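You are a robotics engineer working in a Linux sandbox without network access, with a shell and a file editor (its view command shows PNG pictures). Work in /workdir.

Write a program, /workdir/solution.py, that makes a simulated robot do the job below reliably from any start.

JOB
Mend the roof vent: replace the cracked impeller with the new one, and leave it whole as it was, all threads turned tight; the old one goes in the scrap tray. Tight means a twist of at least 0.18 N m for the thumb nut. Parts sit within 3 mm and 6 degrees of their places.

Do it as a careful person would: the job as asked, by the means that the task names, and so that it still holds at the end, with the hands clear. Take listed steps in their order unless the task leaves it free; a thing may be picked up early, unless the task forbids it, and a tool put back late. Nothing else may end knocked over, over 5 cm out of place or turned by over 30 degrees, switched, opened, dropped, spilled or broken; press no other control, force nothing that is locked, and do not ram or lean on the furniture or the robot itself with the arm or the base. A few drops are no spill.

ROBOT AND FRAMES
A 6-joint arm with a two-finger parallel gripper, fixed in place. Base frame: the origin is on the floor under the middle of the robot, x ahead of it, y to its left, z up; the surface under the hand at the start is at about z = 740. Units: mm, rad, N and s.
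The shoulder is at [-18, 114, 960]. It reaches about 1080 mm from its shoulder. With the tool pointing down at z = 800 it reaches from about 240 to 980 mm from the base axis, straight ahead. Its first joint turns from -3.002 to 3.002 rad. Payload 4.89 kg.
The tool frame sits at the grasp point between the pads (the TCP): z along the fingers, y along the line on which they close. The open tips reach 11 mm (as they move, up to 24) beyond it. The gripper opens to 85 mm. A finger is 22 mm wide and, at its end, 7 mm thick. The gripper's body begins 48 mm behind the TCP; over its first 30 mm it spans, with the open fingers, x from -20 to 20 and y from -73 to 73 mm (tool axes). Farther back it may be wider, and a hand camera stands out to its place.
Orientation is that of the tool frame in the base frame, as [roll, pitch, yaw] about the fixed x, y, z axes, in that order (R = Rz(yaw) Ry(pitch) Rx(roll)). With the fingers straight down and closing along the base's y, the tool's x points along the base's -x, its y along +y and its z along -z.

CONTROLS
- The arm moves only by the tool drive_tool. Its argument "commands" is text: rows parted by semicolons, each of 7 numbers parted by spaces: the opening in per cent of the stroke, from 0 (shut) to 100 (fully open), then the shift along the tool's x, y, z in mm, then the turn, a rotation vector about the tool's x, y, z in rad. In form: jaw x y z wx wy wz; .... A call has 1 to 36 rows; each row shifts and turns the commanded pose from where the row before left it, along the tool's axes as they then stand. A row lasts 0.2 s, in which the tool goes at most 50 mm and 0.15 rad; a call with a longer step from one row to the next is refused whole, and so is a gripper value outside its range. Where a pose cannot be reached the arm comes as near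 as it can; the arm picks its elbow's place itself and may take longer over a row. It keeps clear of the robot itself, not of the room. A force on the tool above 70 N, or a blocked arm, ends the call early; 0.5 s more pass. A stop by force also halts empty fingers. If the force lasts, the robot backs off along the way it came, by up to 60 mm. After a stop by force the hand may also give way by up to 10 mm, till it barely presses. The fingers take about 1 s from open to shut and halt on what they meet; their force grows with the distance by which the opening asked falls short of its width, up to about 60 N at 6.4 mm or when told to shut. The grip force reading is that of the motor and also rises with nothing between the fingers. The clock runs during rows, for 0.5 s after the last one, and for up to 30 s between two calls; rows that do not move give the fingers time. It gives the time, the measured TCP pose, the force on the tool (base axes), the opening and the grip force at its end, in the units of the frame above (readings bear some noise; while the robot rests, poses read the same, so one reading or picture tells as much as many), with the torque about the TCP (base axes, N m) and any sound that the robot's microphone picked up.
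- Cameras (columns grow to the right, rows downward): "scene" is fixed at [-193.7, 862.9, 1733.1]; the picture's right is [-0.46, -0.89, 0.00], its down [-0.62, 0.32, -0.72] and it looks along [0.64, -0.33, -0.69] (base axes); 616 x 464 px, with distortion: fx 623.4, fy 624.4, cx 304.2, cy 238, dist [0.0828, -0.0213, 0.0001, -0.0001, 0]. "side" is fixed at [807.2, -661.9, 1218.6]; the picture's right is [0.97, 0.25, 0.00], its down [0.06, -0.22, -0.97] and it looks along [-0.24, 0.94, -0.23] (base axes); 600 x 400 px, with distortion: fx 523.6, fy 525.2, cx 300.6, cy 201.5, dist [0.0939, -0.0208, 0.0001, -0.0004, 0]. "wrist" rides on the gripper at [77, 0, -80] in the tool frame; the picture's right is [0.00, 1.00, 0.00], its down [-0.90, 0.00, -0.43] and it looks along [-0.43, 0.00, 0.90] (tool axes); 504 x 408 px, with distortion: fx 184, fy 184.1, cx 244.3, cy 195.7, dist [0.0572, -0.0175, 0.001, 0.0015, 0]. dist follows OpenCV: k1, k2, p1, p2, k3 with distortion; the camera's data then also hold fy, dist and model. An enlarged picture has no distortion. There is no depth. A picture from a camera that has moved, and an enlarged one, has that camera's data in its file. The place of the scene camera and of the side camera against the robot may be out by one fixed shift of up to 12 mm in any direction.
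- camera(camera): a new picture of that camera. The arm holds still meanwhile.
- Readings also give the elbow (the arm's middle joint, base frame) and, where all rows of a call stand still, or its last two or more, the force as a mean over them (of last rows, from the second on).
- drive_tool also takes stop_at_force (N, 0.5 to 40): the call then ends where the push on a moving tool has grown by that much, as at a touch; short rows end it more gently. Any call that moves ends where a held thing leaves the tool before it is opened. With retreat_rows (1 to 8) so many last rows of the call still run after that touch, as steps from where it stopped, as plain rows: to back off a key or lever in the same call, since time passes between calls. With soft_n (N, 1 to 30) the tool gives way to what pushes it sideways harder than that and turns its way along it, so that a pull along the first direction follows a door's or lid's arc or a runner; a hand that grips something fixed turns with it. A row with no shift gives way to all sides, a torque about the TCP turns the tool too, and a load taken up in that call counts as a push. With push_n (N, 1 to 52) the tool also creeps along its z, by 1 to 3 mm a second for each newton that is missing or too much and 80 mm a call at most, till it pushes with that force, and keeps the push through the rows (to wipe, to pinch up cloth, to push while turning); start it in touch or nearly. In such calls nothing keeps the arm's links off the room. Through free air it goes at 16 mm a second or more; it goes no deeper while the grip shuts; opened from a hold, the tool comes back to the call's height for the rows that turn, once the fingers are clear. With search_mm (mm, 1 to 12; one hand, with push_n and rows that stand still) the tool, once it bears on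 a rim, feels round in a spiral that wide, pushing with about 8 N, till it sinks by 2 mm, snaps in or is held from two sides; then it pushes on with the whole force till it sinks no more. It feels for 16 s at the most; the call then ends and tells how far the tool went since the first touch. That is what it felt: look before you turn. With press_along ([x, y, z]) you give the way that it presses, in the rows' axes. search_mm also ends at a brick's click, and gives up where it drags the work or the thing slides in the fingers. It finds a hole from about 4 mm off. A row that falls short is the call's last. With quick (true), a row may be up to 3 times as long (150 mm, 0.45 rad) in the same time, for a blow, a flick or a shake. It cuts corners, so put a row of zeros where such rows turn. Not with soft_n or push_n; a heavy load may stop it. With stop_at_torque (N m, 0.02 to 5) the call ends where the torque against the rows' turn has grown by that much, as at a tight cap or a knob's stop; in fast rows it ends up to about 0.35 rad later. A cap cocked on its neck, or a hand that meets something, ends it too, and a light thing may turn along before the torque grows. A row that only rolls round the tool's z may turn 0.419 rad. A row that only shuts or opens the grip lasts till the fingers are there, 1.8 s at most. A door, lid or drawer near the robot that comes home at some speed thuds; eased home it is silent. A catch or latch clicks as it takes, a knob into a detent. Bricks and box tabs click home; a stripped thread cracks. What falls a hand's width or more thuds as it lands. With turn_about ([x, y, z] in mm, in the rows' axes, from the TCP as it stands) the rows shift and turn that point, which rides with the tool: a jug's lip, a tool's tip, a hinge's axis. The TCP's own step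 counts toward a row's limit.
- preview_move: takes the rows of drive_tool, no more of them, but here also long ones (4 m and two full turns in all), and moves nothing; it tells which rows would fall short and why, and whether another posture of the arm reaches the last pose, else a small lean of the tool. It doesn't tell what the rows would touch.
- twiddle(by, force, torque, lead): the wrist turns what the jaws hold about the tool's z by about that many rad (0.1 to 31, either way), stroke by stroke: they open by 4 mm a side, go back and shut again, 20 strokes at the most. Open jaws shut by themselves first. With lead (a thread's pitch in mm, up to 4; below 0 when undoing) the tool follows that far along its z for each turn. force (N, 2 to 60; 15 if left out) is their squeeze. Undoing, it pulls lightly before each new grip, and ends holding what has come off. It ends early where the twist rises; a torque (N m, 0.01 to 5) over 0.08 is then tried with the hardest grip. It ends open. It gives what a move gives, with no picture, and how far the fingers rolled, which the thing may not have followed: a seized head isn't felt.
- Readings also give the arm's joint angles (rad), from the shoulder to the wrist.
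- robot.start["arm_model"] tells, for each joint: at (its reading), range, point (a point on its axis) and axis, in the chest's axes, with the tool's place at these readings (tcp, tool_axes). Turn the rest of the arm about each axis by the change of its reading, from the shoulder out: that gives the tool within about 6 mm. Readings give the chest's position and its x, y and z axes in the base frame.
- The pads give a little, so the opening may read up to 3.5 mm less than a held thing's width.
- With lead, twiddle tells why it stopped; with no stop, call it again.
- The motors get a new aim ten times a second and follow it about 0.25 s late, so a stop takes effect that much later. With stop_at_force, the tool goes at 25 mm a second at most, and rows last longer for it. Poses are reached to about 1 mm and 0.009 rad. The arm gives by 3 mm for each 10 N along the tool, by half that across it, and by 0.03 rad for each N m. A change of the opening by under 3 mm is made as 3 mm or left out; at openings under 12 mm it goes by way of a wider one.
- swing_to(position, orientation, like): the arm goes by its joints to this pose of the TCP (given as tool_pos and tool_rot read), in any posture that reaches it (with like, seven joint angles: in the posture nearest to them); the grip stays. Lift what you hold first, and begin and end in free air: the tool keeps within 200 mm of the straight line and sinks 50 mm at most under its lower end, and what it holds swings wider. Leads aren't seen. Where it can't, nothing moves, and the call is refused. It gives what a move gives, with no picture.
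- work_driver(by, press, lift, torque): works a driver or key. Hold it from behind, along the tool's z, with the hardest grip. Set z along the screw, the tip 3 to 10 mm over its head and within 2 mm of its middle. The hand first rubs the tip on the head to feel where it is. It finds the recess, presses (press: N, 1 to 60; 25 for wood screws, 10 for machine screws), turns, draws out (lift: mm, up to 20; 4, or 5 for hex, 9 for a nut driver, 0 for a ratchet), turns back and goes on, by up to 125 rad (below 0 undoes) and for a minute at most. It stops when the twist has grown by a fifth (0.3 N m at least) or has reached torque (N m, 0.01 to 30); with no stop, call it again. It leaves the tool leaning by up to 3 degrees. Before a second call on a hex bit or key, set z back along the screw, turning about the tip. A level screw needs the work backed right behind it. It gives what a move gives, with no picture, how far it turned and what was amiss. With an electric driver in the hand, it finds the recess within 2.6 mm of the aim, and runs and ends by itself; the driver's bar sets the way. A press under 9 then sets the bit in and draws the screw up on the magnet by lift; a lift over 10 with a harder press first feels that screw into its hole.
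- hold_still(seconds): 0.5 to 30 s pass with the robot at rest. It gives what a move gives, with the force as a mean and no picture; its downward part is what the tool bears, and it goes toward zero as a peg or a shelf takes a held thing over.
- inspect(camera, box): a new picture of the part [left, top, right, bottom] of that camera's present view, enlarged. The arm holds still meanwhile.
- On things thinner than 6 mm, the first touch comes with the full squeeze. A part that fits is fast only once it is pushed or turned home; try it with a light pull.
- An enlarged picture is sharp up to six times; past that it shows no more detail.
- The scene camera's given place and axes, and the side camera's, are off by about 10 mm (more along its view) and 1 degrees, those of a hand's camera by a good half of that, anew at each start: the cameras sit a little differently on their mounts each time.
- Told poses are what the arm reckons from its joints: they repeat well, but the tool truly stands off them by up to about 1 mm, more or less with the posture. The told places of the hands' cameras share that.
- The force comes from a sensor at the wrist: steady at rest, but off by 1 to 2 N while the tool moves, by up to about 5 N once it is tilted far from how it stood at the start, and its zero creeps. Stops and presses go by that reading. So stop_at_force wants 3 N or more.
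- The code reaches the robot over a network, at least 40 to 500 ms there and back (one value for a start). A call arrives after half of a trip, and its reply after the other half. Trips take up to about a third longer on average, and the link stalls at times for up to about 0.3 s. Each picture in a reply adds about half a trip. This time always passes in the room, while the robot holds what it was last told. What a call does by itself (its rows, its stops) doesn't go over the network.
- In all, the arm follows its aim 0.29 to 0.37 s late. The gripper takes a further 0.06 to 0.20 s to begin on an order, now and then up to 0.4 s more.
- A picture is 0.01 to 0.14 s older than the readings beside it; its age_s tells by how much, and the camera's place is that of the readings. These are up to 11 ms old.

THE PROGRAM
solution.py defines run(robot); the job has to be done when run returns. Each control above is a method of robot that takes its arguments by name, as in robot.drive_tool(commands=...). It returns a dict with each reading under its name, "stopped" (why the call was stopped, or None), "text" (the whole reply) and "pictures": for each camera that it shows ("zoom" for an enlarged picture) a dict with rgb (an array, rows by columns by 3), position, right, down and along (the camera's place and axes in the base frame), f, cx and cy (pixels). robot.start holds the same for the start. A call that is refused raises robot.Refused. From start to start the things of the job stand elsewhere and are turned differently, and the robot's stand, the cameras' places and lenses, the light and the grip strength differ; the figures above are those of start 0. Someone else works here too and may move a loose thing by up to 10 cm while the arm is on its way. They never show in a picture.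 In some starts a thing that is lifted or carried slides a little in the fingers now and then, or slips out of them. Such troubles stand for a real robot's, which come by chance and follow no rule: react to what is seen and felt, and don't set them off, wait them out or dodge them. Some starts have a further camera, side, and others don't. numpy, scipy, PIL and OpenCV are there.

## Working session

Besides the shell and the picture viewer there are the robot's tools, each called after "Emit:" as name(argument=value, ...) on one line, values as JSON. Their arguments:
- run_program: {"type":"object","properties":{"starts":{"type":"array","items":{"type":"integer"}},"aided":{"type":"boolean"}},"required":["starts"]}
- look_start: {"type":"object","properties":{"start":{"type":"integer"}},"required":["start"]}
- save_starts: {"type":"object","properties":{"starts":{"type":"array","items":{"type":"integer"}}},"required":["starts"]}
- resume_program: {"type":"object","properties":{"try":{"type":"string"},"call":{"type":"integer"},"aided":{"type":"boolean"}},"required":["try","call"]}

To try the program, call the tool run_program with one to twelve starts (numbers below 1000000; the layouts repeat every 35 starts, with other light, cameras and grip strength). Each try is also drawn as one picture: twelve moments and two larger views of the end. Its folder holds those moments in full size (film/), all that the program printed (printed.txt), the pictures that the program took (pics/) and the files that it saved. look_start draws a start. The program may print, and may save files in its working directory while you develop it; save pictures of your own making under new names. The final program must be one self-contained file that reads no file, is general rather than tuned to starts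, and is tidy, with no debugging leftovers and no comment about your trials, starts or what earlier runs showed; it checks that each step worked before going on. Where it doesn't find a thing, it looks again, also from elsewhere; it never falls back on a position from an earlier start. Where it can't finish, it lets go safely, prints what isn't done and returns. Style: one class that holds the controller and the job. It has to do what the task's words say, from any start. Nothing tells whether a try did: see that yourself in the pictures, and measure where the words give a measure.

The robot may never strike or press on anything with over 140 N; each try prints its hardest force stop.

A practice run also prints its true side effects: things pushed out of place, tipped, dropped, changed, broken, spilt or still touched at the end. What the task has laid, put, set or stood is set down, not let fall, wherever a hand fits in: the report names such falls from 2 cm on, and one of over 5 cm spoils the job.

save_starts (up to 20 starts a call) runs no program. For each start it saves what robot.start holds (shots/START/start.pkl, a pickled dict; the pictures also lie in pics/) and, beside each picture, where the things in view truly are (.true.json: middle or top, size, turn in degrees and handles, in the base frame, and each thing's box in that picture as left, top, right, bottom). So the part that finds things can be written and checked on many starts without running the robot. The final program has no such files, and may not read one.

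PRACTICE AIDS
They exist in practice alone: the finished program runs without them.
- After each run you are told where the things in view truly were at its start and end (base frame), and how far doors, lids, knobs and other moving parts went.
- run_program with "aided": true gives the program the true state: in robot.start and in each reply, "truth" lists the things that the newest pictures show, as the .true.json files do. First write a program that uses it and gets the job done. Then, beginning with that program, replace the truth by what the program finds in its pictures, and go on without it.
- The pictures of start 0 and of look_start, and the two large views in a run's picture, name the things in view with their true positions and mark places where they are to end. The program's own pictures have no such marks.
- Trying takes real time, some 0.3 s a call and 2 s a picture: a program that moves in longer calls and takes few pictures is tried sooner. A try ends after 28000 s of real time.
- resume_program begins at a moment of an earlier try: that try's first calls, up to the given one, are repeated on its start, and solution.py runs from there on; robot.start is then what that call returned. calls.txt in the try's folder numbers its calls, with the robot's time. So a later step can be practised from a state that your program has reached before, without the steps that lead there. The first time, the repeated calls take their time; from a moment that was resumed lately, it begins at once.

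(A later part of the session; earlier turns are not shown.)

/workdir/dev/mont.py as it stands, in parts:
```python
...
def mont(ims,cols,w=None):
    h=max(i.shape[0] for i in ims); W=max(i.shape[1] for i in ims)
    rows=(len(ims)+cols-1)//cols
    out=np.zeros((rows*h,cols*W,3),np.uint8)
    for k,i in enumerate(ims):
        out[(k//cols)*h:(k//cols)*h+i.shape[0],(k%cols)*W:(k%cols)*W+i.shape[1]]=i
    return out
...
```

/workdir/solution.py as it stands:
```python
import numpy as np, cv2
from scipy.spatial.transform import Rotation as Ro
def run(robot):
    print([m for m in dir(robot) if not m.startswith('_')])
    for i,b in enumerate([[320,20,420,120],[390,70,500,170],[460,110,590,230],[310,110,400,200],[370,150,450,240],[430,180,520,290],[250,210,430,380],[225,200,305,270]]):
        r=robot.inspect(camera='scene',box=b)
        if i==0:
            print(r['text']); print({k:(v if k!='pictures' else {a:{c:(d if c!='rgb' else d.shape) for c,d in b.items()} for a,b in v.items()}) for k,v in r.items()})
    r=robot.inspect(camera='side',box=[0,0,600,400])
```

Emit:
run_program(starts=[1], aided=true)

```text
start 1: the program ran to its end; ended at 1 s after 9 calls; force stops 0; side effects: none; picture: runs/003_start1/film.png
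truly, at the start (base frame, mm): new impeller middle [357.0, 739.0, 759.0], turned -54.0 degrees; vent cowl middle [491.0, 612.0, 831.0], turned -45.0 degrees; cracked impeller middle [492.0, 611.0, 795.0], turned -45.0 degrees; scrap top [619.0, 470.0, 744.0], turned -45.0 degrees
truly, at the end (base frame, mm): new impeller middle [357.0, 739.0, 759.0], turned -54.0 degrees; vent cowl middle [491.0, 612.0, 831.0], turned -45.0 degrees; cracked impeller middle [492.0, 611.0, 795.0], turned -45.0 degrees; scrap top [619.0, 470.0, 744.0], turned -45.0 degrees
['Refused', 'start']
4.69 times; it has an f, cx and cy of its own
{'stopped': None, 'text': '4.69 times; it has an f, cx and cy of its own', '4.69 times; it has an f, cx and cy of its own': '', 'truth': [{'name': 'new impeller', 'centre': [357.0, 739.0, 759.0], 'size': [89.0, 93.0, 38.0], 'yaw': -54.0, 'tilt': 0, 'foot_top_z': [740.0, 778.0]}, {'name': 'vent cowl', 'centre': [491.0, 612.0, 831.0], 'size': [148.0, 148.0, 85.0], 'yaw': -45.0, 'tilt': 0, 'foot_top_z': [788.0, 873.0]}, {'name': 'cracked impeller', 'centre': [492.0, 611.0, 795.0], 'size': [89.0, 93.0, 38.0], 'yaw': -45.0, 'tilt': 0, 'foot_top_z': [776.0, 814.0]}, {'name': 'scrap', 'top': [619.0, 470.0, 744.0], 'size': [134.0, 134.0], 'yaw': -45.0}], 'pictures': {'zoom': {'position': array([ 485. ,    6.9, 1488.4]), 'right': array([0.9961, 0.0881, 0.    ]), 'down': array([ 0.0621, -0.7022, -0.7092]), 'along': array([-0.0625,  0.7065, -0.705 ]), 'f': 2926.8, 'cx': 0.9, 'cy': 1012.0, 'age_s': 0.046, 'rgb': (462, 616, 3)}}}
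```

```bash
cd /workdir; ls runs/003_start1 runs/003_start1/pics; cat > dev/mm.py <<'E'
import sys,cv2,numpy as np,os
sys.path.insert(0,'/workdir/dev')
from mont import mont
out=sys.argv[1]; cols=int(sys.argv[2]); sc=float(sys.argv[3])
ims=[]
for f in sys.argv[4:]:
    im=cv2.imread(f); im=cv2.resize(im,None,fx=sc,fy=sc,interpolation=cv2.INTER_AREA if sc<1 else cv2.INTER_CUBIC)
    cv2.putText(im,'/'.join(f.split('/')[-3::2])[:-4],(5,15),0,0.45,(0,255,255),1); ims.append(im)
cv2.imwrite(out,mont(ims,cols))
E
python3 dev/mm.py dev/a.png 3 1 runs/003_start1/pics/*zoom*.png
```

```text
runs/003_start1:
calls.txt
film
film.png
pics
printed.txt
solution.py

runs/003_start1/pics:
000_scene.json
000_scene.png
000_side.json
000_side.png
000_wrist.json
000_wrist.png
001_zoom.json
001_zoom.png
002_zoom.json
002_zoom.png
003_zoom.json
003_zoom.png
004_zoom.json
004_zoom.png
005_zoom.json
005_zoom.png
006_zoom.json
006_zoom.png
007_zoom.json
007_zoom.png
008_zoom.json
008_zoom.png
009_zoom.json
009_zoom.png
```

View /workdir/dev/a.png

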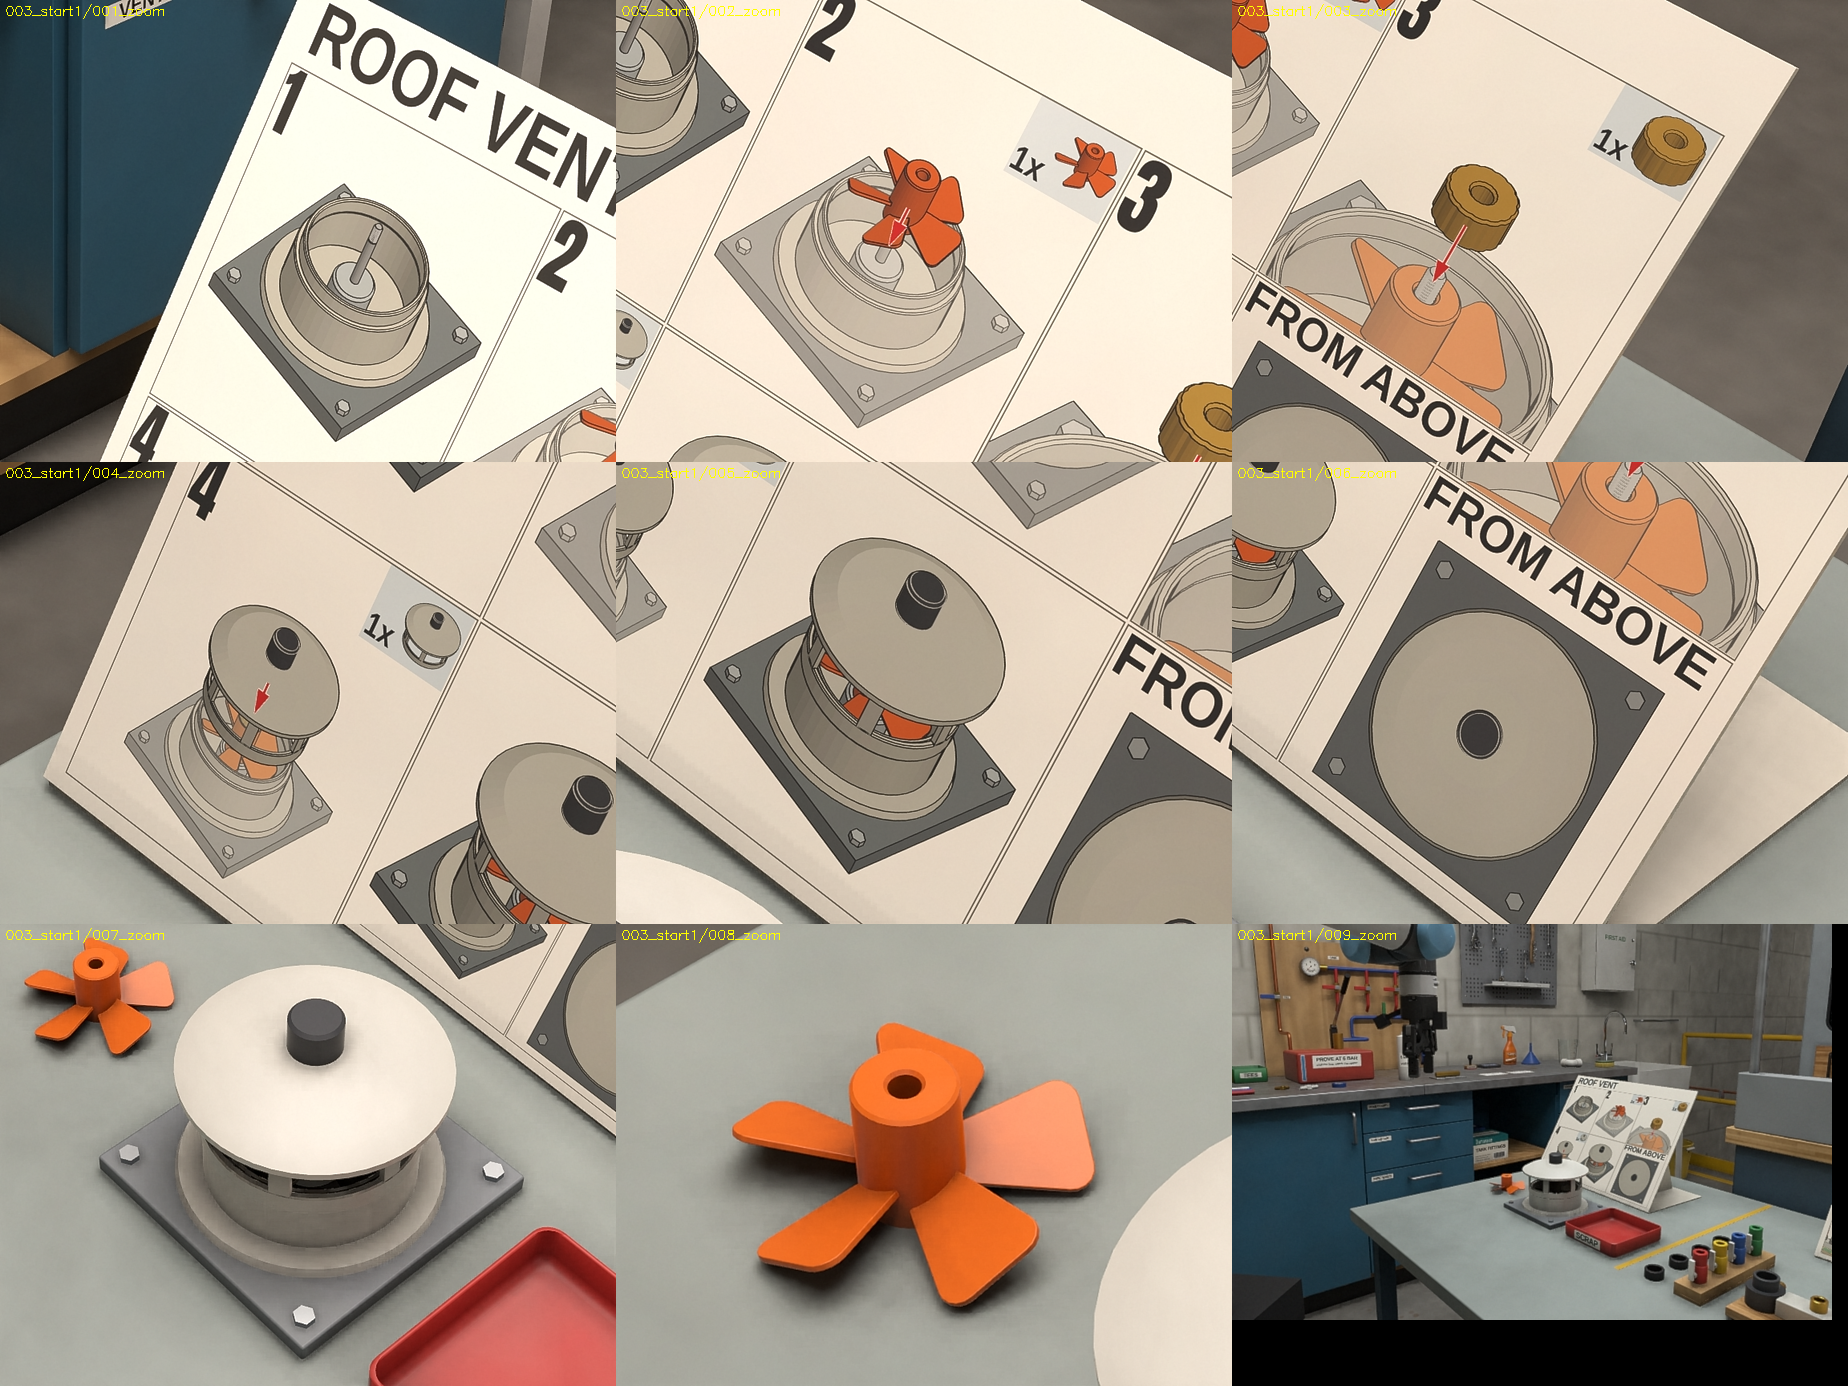

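```bash
cd /workdir; cat > dev/base.py <<'E'
import numpy as np, cv2, pickle
from scipy.spatial.transform import Rotation as Ro
np.set_printoptions(precision=2, suppress=True, linewidth=160)
def down(yaw, lean=0.0):
    # camera looks toward heading yaw
    return Ro.from_euler('z',yaw).as_matrix() @ Ro.from_euler('y',-lean).as_matrix() @ np.diag([-1.,1,-1])
class B:
    def __init__(s, robot):
        s.r=robot; s.st=robot.start; s.jaw=100.0; s.truth={}; s.n=0
        s.take(robot.start)
    def take(s, rep):
        if 'tool_pos' in rep:
            s.st=rep; s.p=np.array(rep['tool_pos'],float); s.R=Ro.from_euler('xyz',rep['tool_rot']).as_matrix()
        for t in rep.get('truth',[]): s.truth[t['name']]=t
        return rep
    def log(s,tag):
        t=s.st; print(tag, 't',t['t'],'p',t['tool_pos'],'r',t['tool_rot'],'F',t['wrist_force'],'T',t['torque'],'w',t['width'],'g',t['grip_force'],'stop',t['stopped'], list(t.get('pictures',{})), '|', ' / '.join(l for l in t['text'].split('\n') if l.split(':')[0] not in ('t','tool_pos','tool_rot','wrist_force','torque','width','grip_force','joint angles','elbow','chest position','chest axes')))
    def drive(s, rows, **k):
        return s.take(s.r.drive_tool(commands='; '.join(' '.join('%.4f'%v for v in r) for r in rows), **k))
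    def move(s,p,R=None,step=35,**k):
        R=s.R if R is None else R
        p=np.array(p,float)
        rv=Ro.from_matrix(s.R.T@R).as_rotvec()
        n=int(max(1,np.ceil(np.linalg.norm(p-s.p)/step),np.ceil(np.linalg.norm(rv)/0.14)))
        rows=[]; Rc=s.R
        for i in range(n):
            rows.append([s.jaw,*(Rc.T@(p-s.p)/n),*(rv/n)]); Rc=Rc@Ro.from_rotvec(rv/n).as_matrix()
        for i in range(0,n,36): rep=s.drive(rows[i:i+36],**k)
        return rep
    def grip(s,w):
        s.jaw=float(np.clip(w/85*100,0,100)); return s.drive([[s.jaw,0,0,0,0,0,0]])
    def pic(s,cam='wrist'):
        return s.take(s.r.camera(camera=cam))['pictures'][cam]
    def zoom(s,box,cam='wrist'):
        return s.take(s.r.inspect(camera=cam,box=[int(b) for b in box]))['pictures']['zoom']
    def zoomat(s,P,half,cam='wrist'):
        c=s.r.start['pictures'].get(cam) if cam!='wrist' else None
        if c is None:
            pos=s.p+s.R@np.array([77,0,-80.]); Rc=s.R@np.array([[0,1,0],[-.9016,0,-.4325],[-.4325,0,.9016]]).T; f,cx,cy=184,250,200
        else:
            pos=c['position']; Rc=np.array([c['right'],c['down'],c['along']]).T; f,cx,cy=c['f'],c['cx'],c['cy']
        q=Rc.T@(np.array(P)-pos); u=f*q[0]/q[2]+cx; v=f*q[1]/q[2]+cy; h=f*half/q[2]
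        return s.zoom([u-h*1.24,v-h,u+h*1.24,v+h],cam)
E
cat > dev/e1.py <<'E'
def run(robot):
    b=B(robot)
    c=np.array(b.truth['vent cowl']['centre']); c[:2]+=[0.5,-0.5]
    R=down(np.pi/4)
    b.move([c[0],c[1],1000],R); b.log('above'); b.pic(); b.zoomat([c[0],c[1],830],110)
    b.move([c[0],c[1],1000],R); b.log('above')
    b.move([c[0],c[1],910],R); b.log('low'); b.pic(); b.zoomat([c[0],c[1],860],40)
    b.zoomat([c[0],c[1],810],90,'side')
    b.grip(50); b.log('50')
    b.move([c[0],c[1],876],R,stop_at_force=8); b.log('at knob')
    b.grip(0); b.log('shut'); b.pic(); b.zoomat([c[0],c[1],830],70,'side')
    for i in range(10):
        b.drive([[0,0,0,-2,0,0,0]]); b.log('pull')
    b.zoomat([c[0],c[1],830],70,'side')
    b.move(b.p+[0,0,60],R,step=10); b.log('up')
    b.zoomat([c[0],c[1],850],100,'side');b.zoomat([c[0],c[1],850],100,'scene'); b.pic()
E
cat dev/base.py dev/e1.py > solution.py
```

```text
(no output)
```

Emit:
run_program(starts=[1], aided=true)

```text
start 1: the program ran to its end; ended at 23 s after 28 calls; force stops 0; side effects: rv cowl is still touched; picture: runs/004_start1/film.png
truly, at the start (base frame, mm): new impeller middle [357.0, 739.0, 759.0], turned -54.0 degrees; vent cowl middle [491.0, 612.0, 831.0], turned -45.0 degrees; cracked impeller middle [492.0, 611.0, 795.0], turned -45.0 degrees; scrap top [619.0, 470.0, 744.0], turned -45.0 degrees
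truly, at the end (base frame, mm): new impeller middle [357.0, 739.0, 759.0], turned -54.0 degrees; thumb nut middle [491.0, 612.0, 821.0], turned -45.0 degrees; vent cowl middle [491.0, 612.0, 911.0], turned -45.0 degrees; cracked impeller middle [492.0, 611.0, 795.0], turned -45.0 degrees; scrap top [619.0, 470.0, 744.0], turned -45.0 degrees; scrap tray middle [619.0, 470.0, 755.0], turned -45.0 degrees; leaflet middle [626.0, 832.0, 873.0], turned -47.0 degrees; lock collar middle [733.0, 365.0, 748.0], turned -45.0 degrees; lock collar middle [779.0, 412.0, 748.0], turned -45.0 degrees; lock collar middle [686.0, 318.0, 748.0], turned -45.0 degrees; lock collar middle [826.0, 458.0, 748.0], turned -45.0 degrees
r [-3.141, -0.004, -2.358] F [-0.2, -0.3, 0.4] T [0.04, -0.03, 0.0] w 50.4 g 0.0 stop None [] | joints allow a turn about the tool's z of: [2.967, -2.967]
shut t 11.1 p [491.4, 611.4, 876.1] r [-3.141, -0.004, -2.358] F [-0.5, 0.0, 1.0] T [0.08, -0.01, 0.01] w 30.0 g 54.0 stop None [] | mean force: [-0.32, -0.03, 0.55] / joints allow a turn about the tool's z of: [2.967, -2.967]
pull t 12.2 p [491.4, 611.4, 876.1] r [-3.141, -0.004, -2.358] F [-0.1, 0.5, -4.7] T [0.02, -0.05, 0.02] w 30.0 g 54.4 stop None [] | joints allow a turn about the tool's z of: [2.967, -2.967]
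pull t 13.2 p [491.4, 611.4, 876.1] r [-3.141, -0.004, -2.358] F [-0.1, -0.4, -10.5] T [0.1, -0.04, 0.0] w 30.0 g 52.8 stop None [] | joints allow a turn about the tool's z of: [2.967, -2.967]
pull t 14.1 p [491.4, 611.4, 876.1] r [-3.141, -0.004, -2.358] F [-0.5, -0.8, -16.7] T [0.1, -0.08, 0.03] w 30.0 g 54.0 stop None [] | joints allow a turn about the tool's z of: [2.967, -2.967]
pull t 15.1 p [491.4, 611.4, 876.1] r [-3.141, -0.004, -2.358] F [-0.3, -1.5, -22.9] T [0.15, -0.02, 0.02] w 30.0 g 53.6 stop None [] | joints allow a turn about the tool's z of: [2.967, -2.967]
pull t 16.0 p [491.8, 611.8, 887.4] r [-3.142, 0.0, -2.358] F [-0.6, 0.1, -1.8] T [-0.02, -0.09, 0.0] w 30.0 g 53.8 stop None [] | joints allow a turn about the tool's z of: [2.967, -2.967] / heard: pop
pull t 17.0 p [491.2, 612.4, 888.4] r [-3.142, 0.0, -2.358] F [-0.4, -0.2, -2.1] T [0.01, -0.07, -0.01] w 30.0 g 53.3 stop None [] | joints allow a turn about the tool's z of: [2.967, -2.967]
pull t 17.9 p [491.5, 612.6, 890.0] r [-3.142, 0.0, -2.358] F [0.1, -0.1, -2.0] T [0.01, 0.0, 0.0] w 30.0 g 53.8 stop None [] | joints allow a turn about the tool's z of: [2.967, -2.967]
pull t 18.9 p [491.3, 612.2, 891.7] r [-3.142, 0.0, -2.358] F [0.1, 0.1, -2.2] T [-0.01, 0.0, -0.01] w 30.0 g 53.7 stop None [] | joints allow a turn about the tool's z of: [2.967, -2.967]
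pull t 19.9 p [491.5, 611.6, 893.7] r [-3.142, 0.0, -2.358] F [0.3, 0.3, -1.7] T [-0.05, 0.04, -0.02] w 30.0 g 53.8 stop None [] | joints allow a turn about the tool's z of: [2.967, -2.967]
pull t 20.8 p [491.6, 611.8, 896.1] r [-3.142, 0.0, -2.358] F [-0.4, -0.3, -1.2] T [0.05, -0.07, -0.01] w 30.0 g 54.2 stop None [] | joints allow a turn about the tool's z of: [2.967, -2.967]
up t 22.9 p [491.4, 611.7, 956.6] r [-3.142, 0.0, -2.358] F [-0.2, -0.3, -2.1] T [0.04, -0.04, -0.02] w 30.0 g 54.5 stop None [] | joints allow a turn about the tool's z of: [2.967, -2.967]
```

```bash
cd /workdir; cat runs/004_start1/printed.txt | head -8; cat runs/004_start1/calls.txt | head; python3 dev/mm.py dev/a.png 4 0.8 $(ls runs/004_start1/pics/*.png | tail -n +4)
```

```text
above t 2.8 p [491.7, 610.9, 1000.0] r [3.142, -0.005, -2.358] F [-0.6, 0.4, -0.4] T [-0.06, -0.08, 0.0] w 85.1 g 0.0 stop None [] | joints allow a turn about the tool's z of: [2.967, -2.967]
above t 3.9 p [491.2, 612.0, 1000.2] r [3.14, 0.009, -2.358] F [0.0, -0.1, 0.0] T [0.02, 0.0, -0.01] w 85.1 g 0.1 stop None [] | joints allow a turn about the tool's z of: [2.967, -2.967]
low t 5.3 p [491.7, 611.1, 909.9] r [-3.141, -0.003, -2.351] F [-0.4, 0.8, 0.0] T [-0.11, -0.06, 0.0] w 85.1 g 0.1 stop None [] | joints allow a turn about the tool's z of: [2.967, -2.967]
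50 t 7.4 p [491.6, 611.1, 910.0] r [3.142, -0.004, -2.349] F [-0.3, 0.7, 0.3] T [-0.09, -0.04, 0.01] w 50.4 g 0.1 stop None [] | mean force: [-0.38, 0.69, 0.17] / joints allow a turn about the tool's z of: [2.967, -2.967]
at knob t 9.5 p [491.5, 611.3, 875.9] r [-3.141, -0.004, -2.358] F [-0.2, -0.3, 0.4] T [0.04, -0.03, 0.0] w 50.4 g 0.0 stop None [] | joints allow a turn about the tool's z of: [2.967, -2.967]
shut t 11.1 p [491.4, 611.4, 876.1] r [-3.141, -0.004, -2.358] F [-0.5, 0.0, 1.0] T [0.08, -0.01, 0.01] w 30.0 g 54.0 stop None [] | mean force: [-0.32, -0.03, 0.55] / joints allow a turn about the tool's z of: [2.967, -2.967]
pull t 12.2 p [491.4, 611.4, 876.1] r [-3.141, -0.004, -2.358] F [-0.1, 0.5, -4.7] T [0.02, -0.05, 0.02] w 30.0 g 54.4 stop None [] | joints allow a turn about the tool's z of: [2.967, -2.967]
pull t 13.2 p [491.4, 611.4, 876.1] r [-3.141, -0.004, -2.358] F [-0.1, -0.4, -10.5] T [0.1, -0.04, 0.0] w 30.0 g 52.8 stop None [] | joints allow a turn about the tool's z of: [2.967, -2.967]
1 2.8 s drive_tool
2 2.8 s camera
3 2.9 s inspect
4 3.9 s drive_tool
5 5.3 s drive_tool
6 5.3 s camera
7 5.5 s inspect
8 5.6 s inspect
9 7.4 s drive_tool
10 9.5 s drive_tool
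```

View /workdir/dev/a.png

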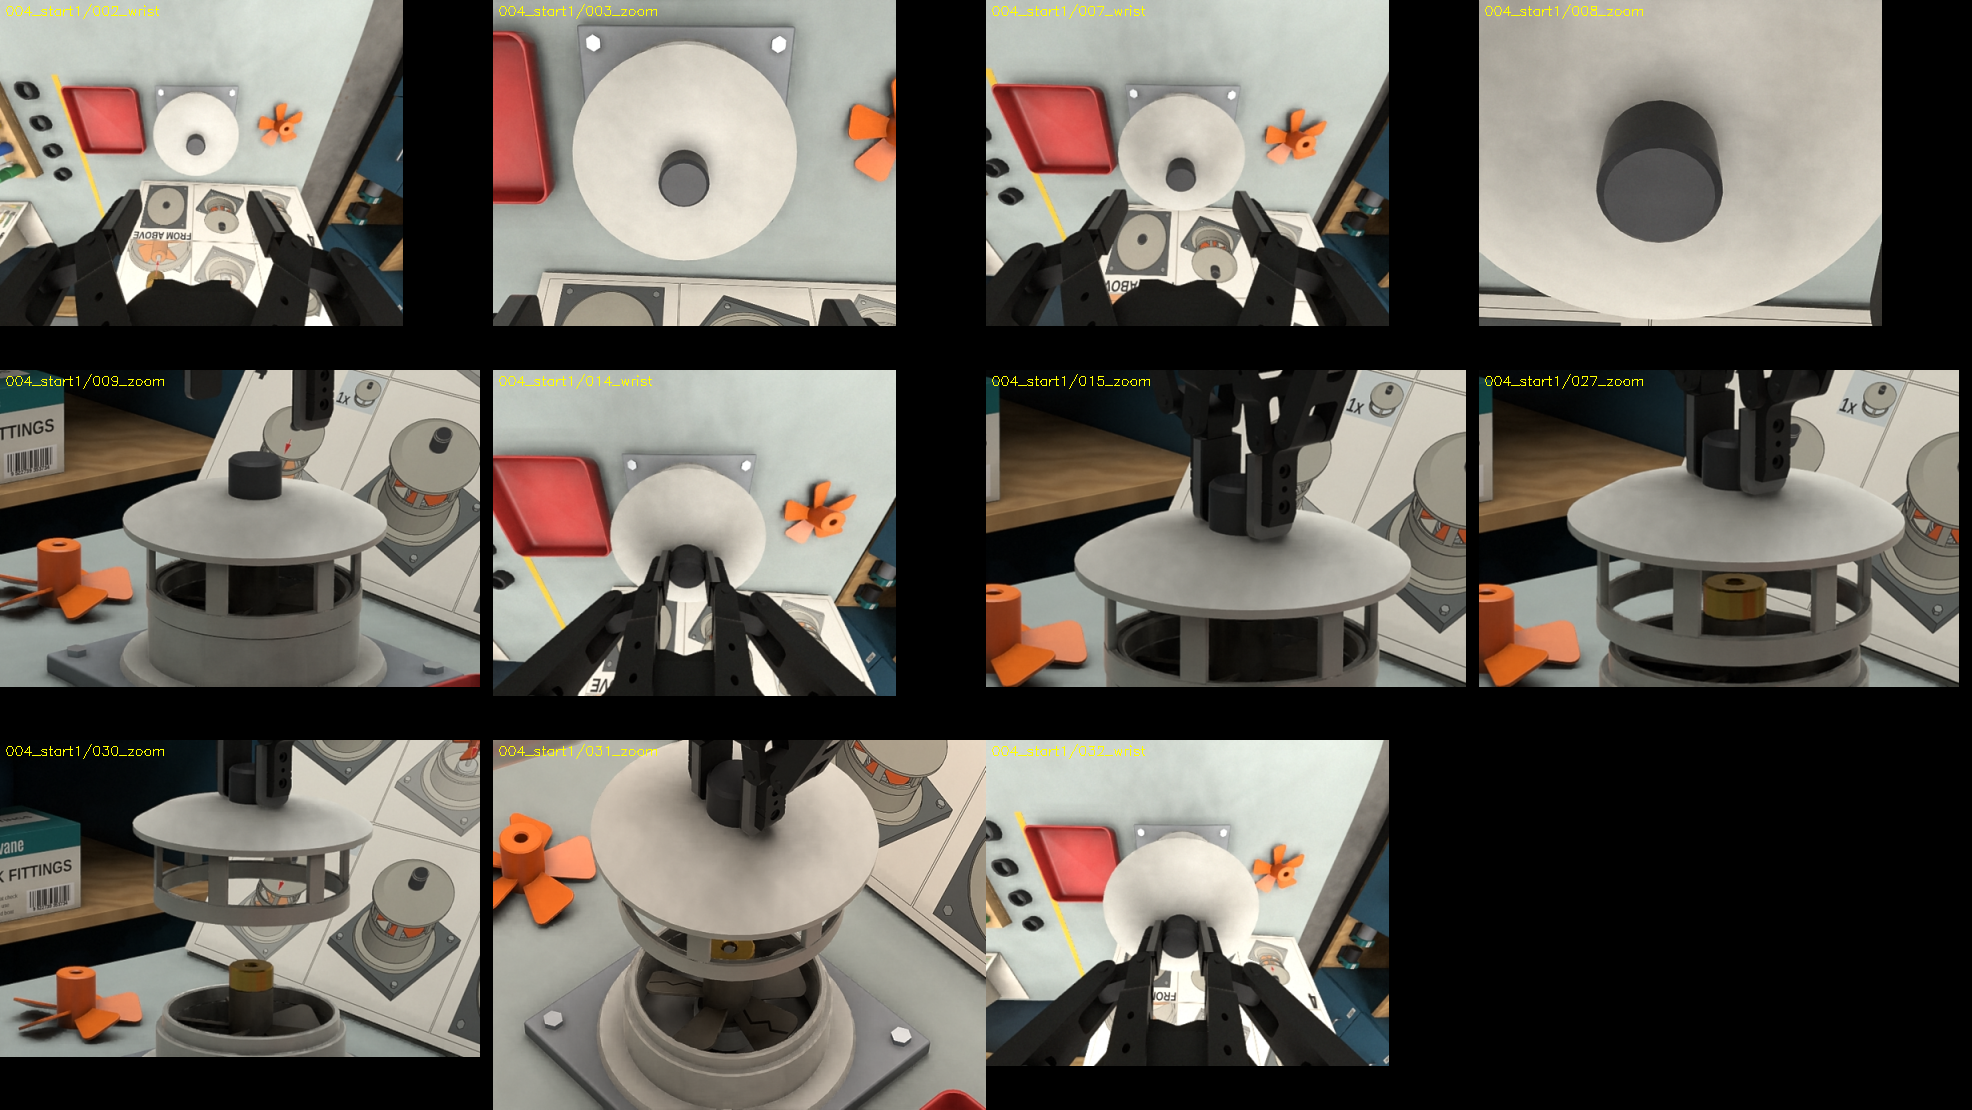

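```bash
cd /workdir; sed -i 's/^def down/def down/' dev/base.py; python3 - <<'E'
s=open('/workdir/dev/base.py').read()
s=s.replace("'chest position','chest axes')","'chest position','chest axes','joints allow a turn about the tool\\'s z of')")
open('/workdir/dev/base.py','w').write(s)
E
cat > dev/e2.py <<'E'
def run(robot):
    b=B(robot); b.jaw=0
    c=np.array([491.4,611.6,0]); R=down(np.pi/4)
    U=np.array([.7071,-.7071,0]); V=np.array([.7071,.7071,0]); Z=np.array([0,0,1.])
    q=c-200*V+60*U
    b.move(q+Z*956,R); b.move(q+Z*838,R); b.log('over')
    b.move(q+Z*820,R,stop_at_force=4); b.log('down')
    b.grip(50); b.log('open'); b.move(q+Z*930,R); b.pic()
    b.grip(85)
    b.move(c+Z*930,R); b.pic(); b.zoomat(c+Z*810,75); b.zoomat(c+Z*820,30)
    b.move(c+Z*880+V*70,R); b.pic(); b.zoomat(c+Z*810,75); b.zoomat(c+Z*820,25)
    b.move(c+Z*870,R); b.pic();  b.zoomat(c+Z*820,25); b.zoomat(c+Z*810,40,'side')
    print(b.truth['thumb nut'])
    b.grip(40)
    b.move(c+Z*839,R,stop_at_force=5); b.log('at nut'); b.zoomat(c+Z*820,40,'side')
    b.grip(0); b.log('shut'); b.zoomat(c+Z*820,40,'side'); b.zoomat(c+Z*820,30)
    for i in range(8):
        b.drive([[0,0,0,0,0,0,-0.03]]); b.log('turn')
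E
cat dev/base.py dev/e2.py > solution.py; tail -3 runs/004_start1/calls.txt
```

```text
26 23.1 s inspect
27 23.2 s inspect
28 23.3 s camera
```

Emit:
resume_program(try="004_start1", call=25, aided=true)

```text
start 1: the program ran to its end; ended at 51 s after 33 calls; force stops 0; side effects: rv nut is still touched; picture: runs/005_start1/film.png
truly, at the start (base frame, mm): new impeller middle [357.0, 739.0, 759.0], turned -54.0 degrees; vent cowl middle [491.0, 612.0, 831.0], turned -45.0 degrees; cracked impeller middle [492.0, 611.0, 795.0], turned -45.0 degrees; scrap top [619.0, 470.0, 744.0], turned -45.0 degrees
truly, at the end (base frame, mm): new impeller middle [357.0, 739.0, 759.0], turned -54.0 degrees; thumb nut middle [491.0, 612.0, 821.0], turned -32.0 degrees; vent cowl middle [393.0, 428.0, 782.0], turned -44.0 degrees; cracked impeller middle [492.0, 611.0, 795.0], turned -45.0 degrees; scrap top [619.0, 470.0, 744.0], turned -45.0 degrees; scrap tray middle [619.0, 470.0, 755.0], turned -45.0 degrees; leaflet middle [626.0, 832.0, 873.0], turned -47.0 degrees; lock collar middle [733.0, 365.0, 748.0], turned -45.0 degrees; lock collar middle [779.0, 412.0, 748.0], turned -45.0 degrees; lock collar middle [686.0, 318.0, 748.0], turned -45.0 degrees; lock collar middle [826.0, 458.0, 748.0], turned -45.0 degrees; yellow valve middle [783.0, 303.0, 779.0], turned -45.0 degrees; blue valve middle [822.0, 341.0, 779.0], turned -45.0 degrees; red valve middle [745.0, 264.0, 779.0], turned -45.0 degrees; valve holder middle [806.0, 325.0, 751.0], turned -45.0 degrees; green valve middle [860.0, 379.0, 779.0], turned -45.0 degrees
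over t 26.5 p [392.7, 428.1, 838.1] r [3.142, 0.0, -2.358] F [-0.3, 0.1, -1.0] T [-0.02, -0.05, 0.0] w 30.0 g 54.2 stop None [] | 
down t 28.0 p [393.1, 427.0, 828.0] r [3.141, 0.0, -2.349] F [-0.3, 0.0, -1.3] T [0.01, -0.04, 0.01] w 30.0 g 53.8 stop stopped in row 1: the force on the tool changed by as much as was asked; the commanded pose now lies on the row's line, as far along as the tool got [] | stopped in row 1: the force on the tool changed by as much as was asked; the commanded pose now lies on the row's line, as far along as the tool got
open t 29.5 p [393.1, 427.1, 828.1] r [3.141, -0.002, -2.349] F [0.1, 0.3, 0.0] T [-0.04, 0.02, 0.0] w 49.6 g 0.1 stop None [] | mean force: [-0.07, 0.26, -0.46]
{'name': 'thumb nut', 'centre': [491.0, 612.0, 821.0], 'size': [28.0, 28.0, 13.0], 'yaw': -45.0, 'tilt': 0, 'foot_top_z': [814.0, 827.0]}
at nut t 41.7 p [491.6, 611.4, 839.3] r [-3.142, 0.002, -2.352] F [-0.5, -0.3, -0.1] T [0.04, -0.06, 0.0] w 40.3 g 0.1 stop None [] | 
shut t 43.4 p [491.6, 611.5, 839.3] r [-3.142, 0.0, -2.352] F [-0.7, 0.8, 0.0] T [0.28, 0.27, 0.03] w 28.0 g 54.7 stop None [] | mean force: [-0.59, 0.28, 0.07]
turn t 44.5 p [491.5, 611.5, 839.2] r [-3.142, 0.0, -2.326] F [-0.2, -1.0, 0.5] T [0.14, 0.11, -0.04] w 28.0 g 54.5 stop None [] | 
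turn t 45.5 p [491.6, 611.5, 839.2] r [3.14, 0.0, -2.297] F [-0.9, 0.4, 0.4] T [0.07, -0.06, -0.01] w 28.0 g 53.6 stop None [] | 
turn t 46.4 p [491.6, 611.5, 839.2] r [3.139, 0.0, -2.264] F [-0.6, 0.5, -0.1] T [-0.03, -0.06, -0.03] w 28.0 g 54.1 stop None [] | 
turn t 47.4 p [491.6, 611.5, 839.2] r [3.14, 0.0, -2.237] F [0.0, -0.1, -0.4] T [0.02, -0.02, -0.02] w 28.0 g 53.7 stop None [] | 
turn t 48.3 p [491.6, 611.5, 839.2] r [3.14, 0.0, -2.203] F [0.0, -0.2, -0.3] T [0.05, 0.0, -0.02] w 28.0 g 53.6 stop None [] | 
turn t 49.3 p [491.6, 611.5, 839.2] r [3.14, 0.0, -2.178] F [-0.5, 0.2, -0.4] T [-0.02, -0.08, -0.03] w 28.0 g 54.0 stop None [] | 
turn t 50.2 p [491.6, 611.5, 839.2] r [3.14, 0.0, -2.143] F [-1.2, 0.3, 0.0] T [-0.03, -0.18, -0.03] w 28.0 g 53.2 stop None [] | 
turn t 51.2 p [491.6, 611.5, 839.2] r [3.14, 0.0, -2.117] F [-0.6, 0.1, -0.1] T [0.01, -0.1, -0.03] w 28.0 g 53.7 stop None [] |
```

```bash
cd /workdir; python3 dev/mm.py dev/a.png 4 0.85 $(ls runs/005_start1/pics/*.png | tail -n 13); cat runs/005_start1/calls.txt | tr '\n' ';'
```

```text
1 2.8 s drive_tool;2 2.8 s camera;3 2.9 s inspect;4 3.9 s drive_tool;5 5.3 s drive_tool;6 5.3 s camera;7 5.5 s inspect;8 5.6 s inspect;9 7.4 s drive_tool;10 9.5 s drive_tool;11 11.1 s drive_tool;12 11.1 s camera;13 11.2 s inspect;14 12.2 s drive_tool;15 13.2 s drive_tool;16 14.1 s drive_tool;17 15.1 s drive_tool;18 16.0 s drive_tool;19 17.0 s drive_tool;20 17.9 s drive_tool;21 18.9 s drive_tool;22 19.9 s drive_tool;23 20.8 s drive_tool;24 20.9 s inspect;25 22.9 s drive_tool;26 25.0 s drive_tool;27 26.5 s drive_tool;28 28.0 s drive_tool;29 29.5 s drive_tool;30 30.9 s drive_tool;31 30.9 s camera;32 32.5 s drive_tool;33 34.5 s drive_tool;34 34.6 s camera;35 34.6 s inspect;36 34.8 s inspect;37 36.1 s drive_tool;38 36.2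 s camera;39 36.3 s inspect;40 36.4 s inspect;41 37.8 s drive_tool;42 37.9 s camera;43 38.0 s inspect;44 38.1 s inspect;45 39.7 s drive_tool;46 41.7 s drive_tool;47 41.8 s inspect;48 43.4 s drive_tool;49 43.4 s inspect;50 43.5 s inspect;51 44.5 s drive_tool;52 45.5 s drive_tool;53 46.4 s drive_tool;54 47.4 s drive_tool;55 48.3 s drive_tool;56 49.3 s drive_tool;57 50.2 s drive_tool;58 51.2 s drive_tool;
```

View /workdir/dev/a.png

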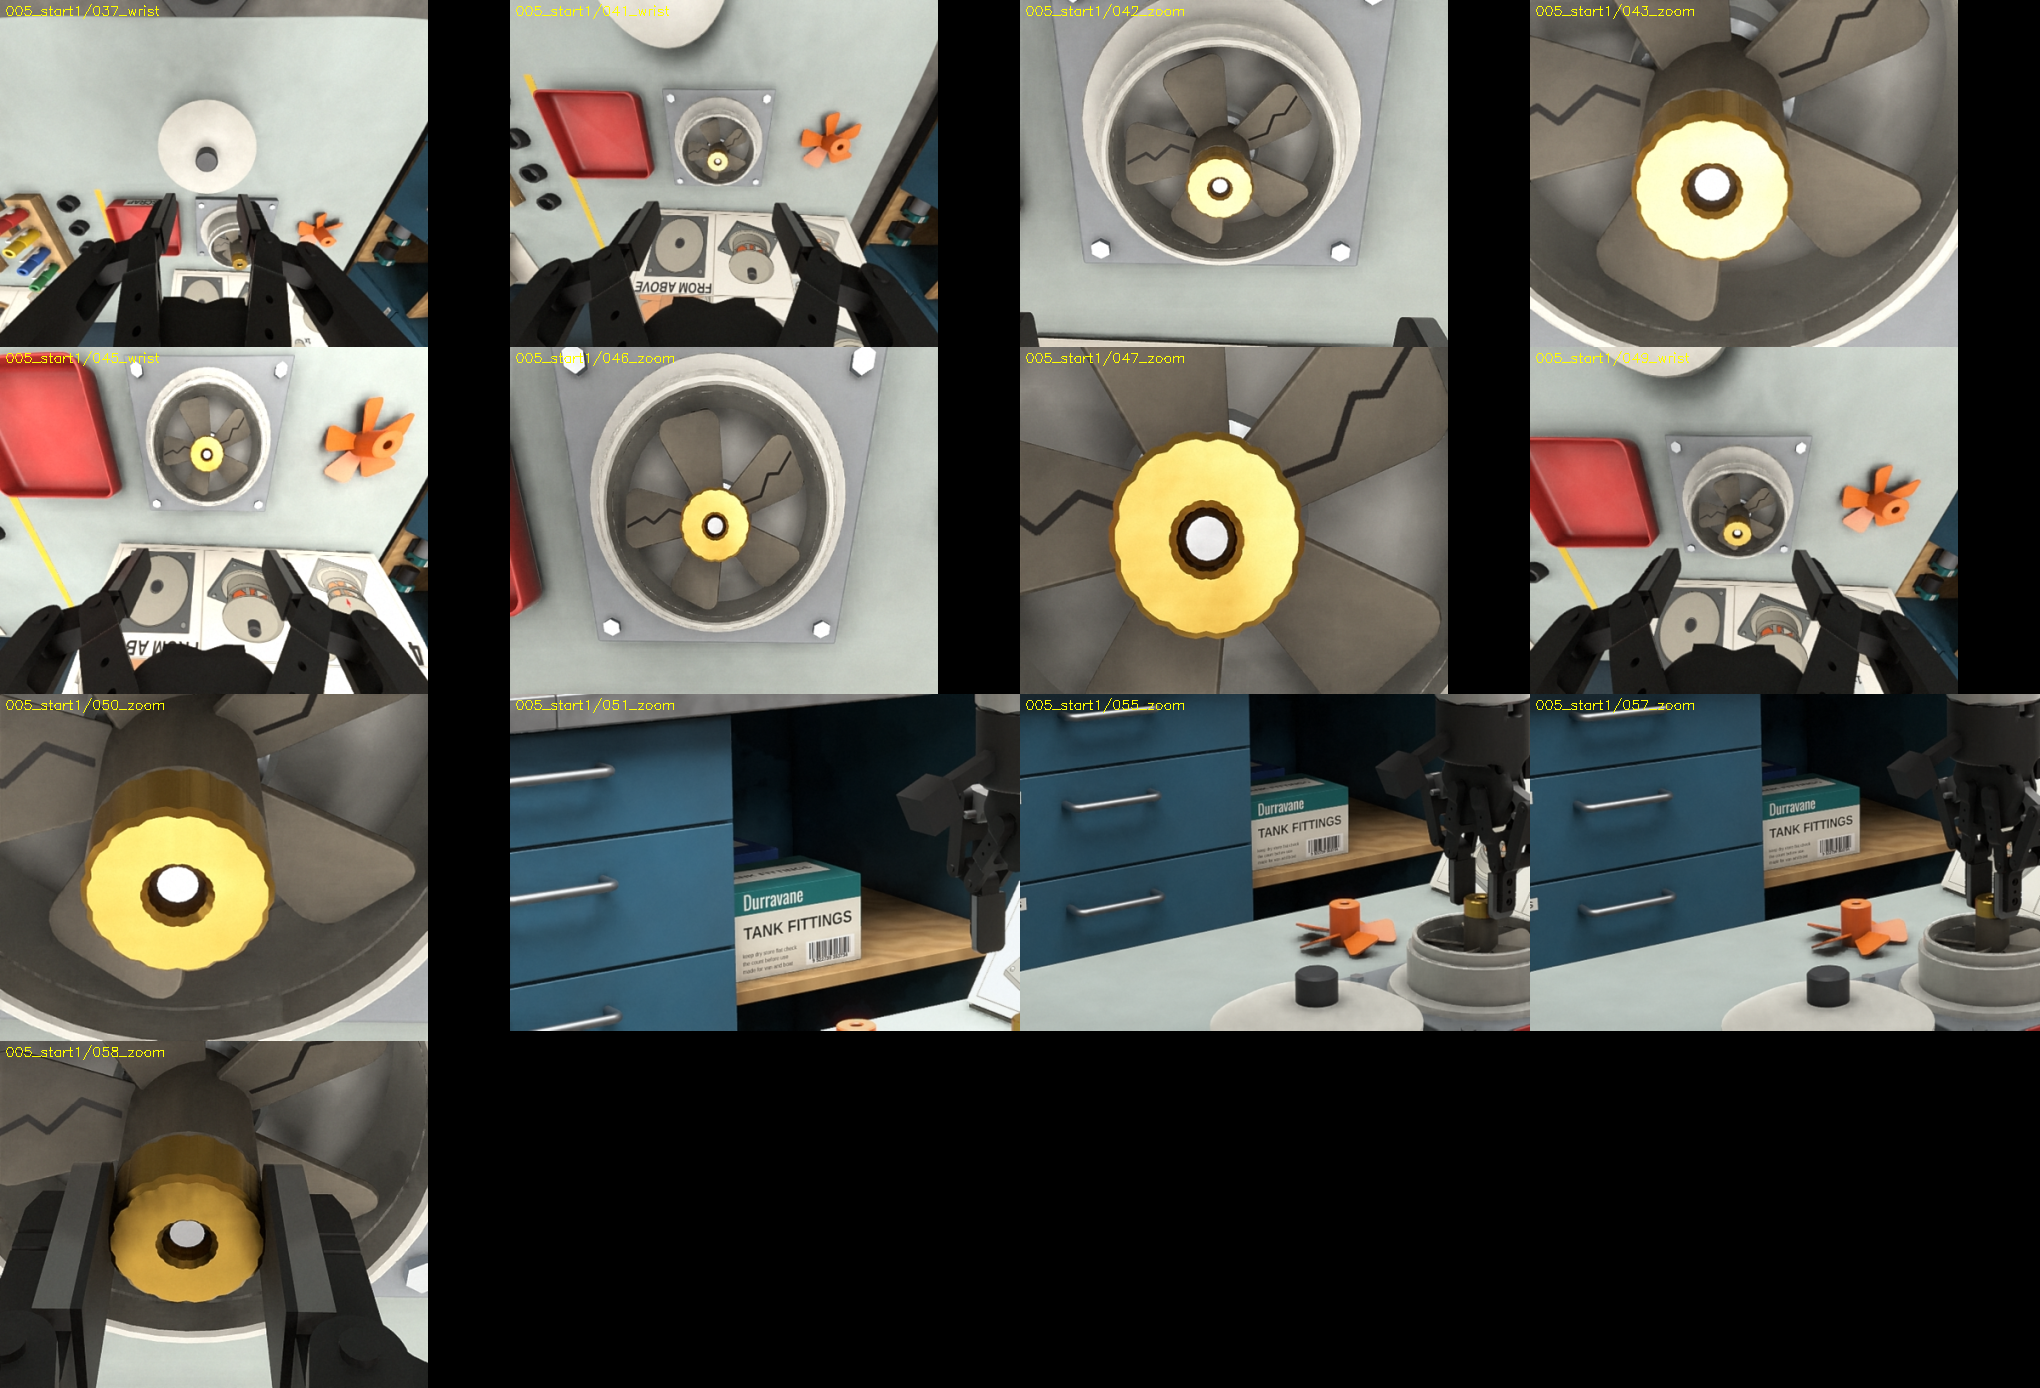

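```bash
cd /workdir; cat > dev/e3.py <<'E'
def run(robot):
    b=B(robot); b.jaw=0
    c=np.array([491.4,611.6,0]); R=down(np.pi/4)
    U=np.array([.7071,-.7071,0]); V=np.array([.7071,.7071,0]); Z=np.array([0,0,1.])
    for i in range(8):
        r=b.take(robot.twiddle(by=-6.28,lead=-1.5,force=20)); b.log('tw')
        b.zoom([205,190,295,270]); print(b.truth['thumb nut'], b.truth['cracked impeller']['yaw'])
        if r['width']<30: break
    b.zoom([270,240,330,280],'side')
E
cat dev/base.py dev/e3.py > solution.py
```

```text
(no output)
```

Emit:
resume_program(try="005_start1", call=48, aided=true)

```text
start 1: the program ran to its end; ended at 384 s after 17 calls; force stops 0; side effects: rv nut is still touched; picture: runs/006_start1/film.png
truly, at the start (base frame, mm): new impeller middle [357.0, 739.0, 759.0], turned -54.0 degrees; vent cowl middle [491.0, 612.0, 831.0], turned -45.0 degrees; cracked impeller middle [492.0, 611.0, 795.0], turned -45.0 degrees; scrap top [619.0, 470.0, 744.0], turned -45.0 degrees
truly, at the end (base frame, mm): new impeller middle [357.0, 739.0, 759.0], turned -54.0 degrees; thumb nut middle [492.0, 612.0, 833.0], turned 134.0 degrees; vent cowl middle [393.0, 428.0, 782.0], turned -44.0 degrees; cracked impeller middle [492.0, 611.0, 795.0], turned -45.0 degrees; scrap top [619.0, 470.0, 744.0], turned -45.0 degrees; scrap tray middle [619.0, 470.0, 755.0], turned -45.0 degrees; leaflet middle [626.0, 832.0, 873.0], turned -47.0 degrees; lock collar middle [733.0, 365.0, 748.0], turned -45.0 degrees; lock collar middle [779.0, 412.0, 748.0], turned -45.0 degrees; lock collar middle [686.0, 318.0, 748.0], turned -45.0 degrees; lock collar middle [826.0, 458.0, 748.0], turned -45.0 degrees; yellow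 valve middle [783.0, 303.0, 779.0], turned -45.0 degrees; blue valve middle [822.0, 341.0, 779.0], turned -45.0 degrees; red valve middle [745.0, 264.0, 779.0], turned -45.0 degrees; valve holder middle [806.0, 325.0, 751.0], turned -45.0 degrees; green valve middle [860.0, 379.0, 779.0], turned -45.0 degrees
28.0]} -45.0
tw t 122.6 p [491.8, 612.4, 841.3] r [-3.128, 0.011, -2.367] F [-0.4, -0.6, -0.1] T [0.1, -0.05, 0.0] w 41.7 g 0.1 stop None [] | mean force: [-0.26, -0.52, -0.27] / fingers rolled: -6.283 / strokes: 4
{'name': 'thumb nut', 'centre': [491.0, 612.0, 823.0], 'size': [28.0, 28.0, 13.0], 'yaw': -46.0, 'tilt': 0, 'foot_top_z': [816.0, 829.0]} -45.0
tw t 163.7 p [491.6, 611.6, 842.2] r [-3.133, 0.009, -2.372] F [-0.4, 0.1, -0.3] T [-0.01, -0.05, 0.0] w 41.7 g 0.0 stop None [] | mean force: [-0.68, 0.31, -0.26] / fingers rolled: -6.283 / strokes: 4
{'name': 'thumb nut', 'centre': [491.0, 612.0, 824.0], 'size': [28.0, 28.0, 13.0], 'yaw': -46.0, 'tilt': 0, 'foot_top_z': [818.0, 831.0]} -45.0
tw t 203.5 p [491.1, 611.6, 843.6] r [-3.124, 0.009, -2.377] F [-0.3, 0.0, -0.5] T [0.0, -0.06, -0.01] w 41.7 g 0.1 stop None [] | mean force: [-0.57, 0.07, -0.4] / fingers rolled: -6.283 / strokes: 4
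{'name': 'thumb nut', 'centre': [491.0, 612.0, 825.0], 'size': [28.0, 28.0, 13.0], 'yaw': -47.0, 'tilt': 0, 'foot_top_z': [819.0, 832.0]} -45.0
tw t 244.9 p [491.1, 611.6, 844.8] r [-3.129, 0.012, -2.389] F [-0.9, -0.4, -0.3] T [0.06, -0.13, -0.01] w 41.7 g 0.0 stop None [] | mean force: [-0.61, -0.2, -0.3] / fingers rolled: -6.283 / strokes: 4
{'name': 'thumb nut', 'centre': [491.0, 612.0, 827.0], 'size': [28.0, 28.0, 13.0], 'yaw': -48.0, 'tilt': 0, 'foot_top_z': [820.0, 833.0]} -45.0
tw t 286.6 p [491.5, 611.6, 846.0] r [-3.133, 0.008, -2.398] F [-0.5, -0.2, -0.2] T [0.04, -0.08, -0.01] w 41.7 g 0.1 stop None [] | mean force: [-0.5, -0.15, -0.38] / fingers rolled: -6.283 / strokes: 4
{'name': 'thumb nut', 'centre': [491.0, 612.0, 828.0], 'size': [28.0, 28.0, 13.0], 'yaw': -48.0, 'tilt': 0, 'foot_top_z': [821.0, 834.0]} -45.0
tw t 350.6 p [491.7, 612.0, 846.7] r [-3.136, -0.005, -1.651] F [-0.6, -0.5, 0.1] T [0.08, -0.09, -0.02] w 42.3 g 0.0 stop None [] | mean force: [-0.6, -0.39, 0.03] / fingers rolled: -3.875 / strokes: 7
{'name': 'thumb nut', 'centre': [491.0, 612.0, 828.0], 'size': [28.0, 28.0, 13.0], 'yaw': -46.0, 'tilt': 0, 'foot_top_z': [821.0, 834.0]} -45.0
tw t 383.6 p [492.0, 611.8, 852.1] r [3.138, -0.007, 0.365] F [-0.1, -0.7, -0.8] T [0.1, -0.03, -0.02] w 27.7 g 53.5 stop it has come off its thread and is still held [] | fingers rolled: -5.079 / strokes: 4 / stopped: it has come off its thread and is still held
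{'name': 'thumb nut', 'centre': [492.0, 612.0, 833.0], 'size': [28.0, 28.0, 13.0], 'yaw': 134.0, 'tilt': 1, 'foot_top_z': [826.0, 840.0]} -45.0
```

```bash
cd /workdir; cat runs/006_start1/printed.txt | head -3; python3 dev/mm.py dev/a.png 4 0.85 $(ls runs/006_start1/pics/*.png | tail -n 9)
```

```text
tw t 82.5 p [491.3, 611.3, 840.1] r [-3.136, 0.005, -2.36] F [-0.1, 0.0, -0.7] T [0.0, -0.02, 0.0] w 41.7 g 0.1 stop None [] | mean force: [0.07, 0.01, -0.43] / fingers rolled: -6.283 / strokes: 4
{'name': 'thumb nut', 'centre': [491.0, 612.0, 822.0], 'size': [28.0, 28.0, 13.0], 'yaw': -46.0, 'tilt': 0, 'foot_top_z': [815.0, 828.0]} -45.0
tw t 122.6 p [491.8, 612.4, 841.3] r [-3.128, 0.011, -2.367] F [-0.4, -0.6, -0.1] T [0.1, -0.05, 0.0] w 41.7 g 0.1 stop None [] | mean force: [-0.26, -0.52, -0.27] / fingers rolled: -6.283 / strokes: 4
```

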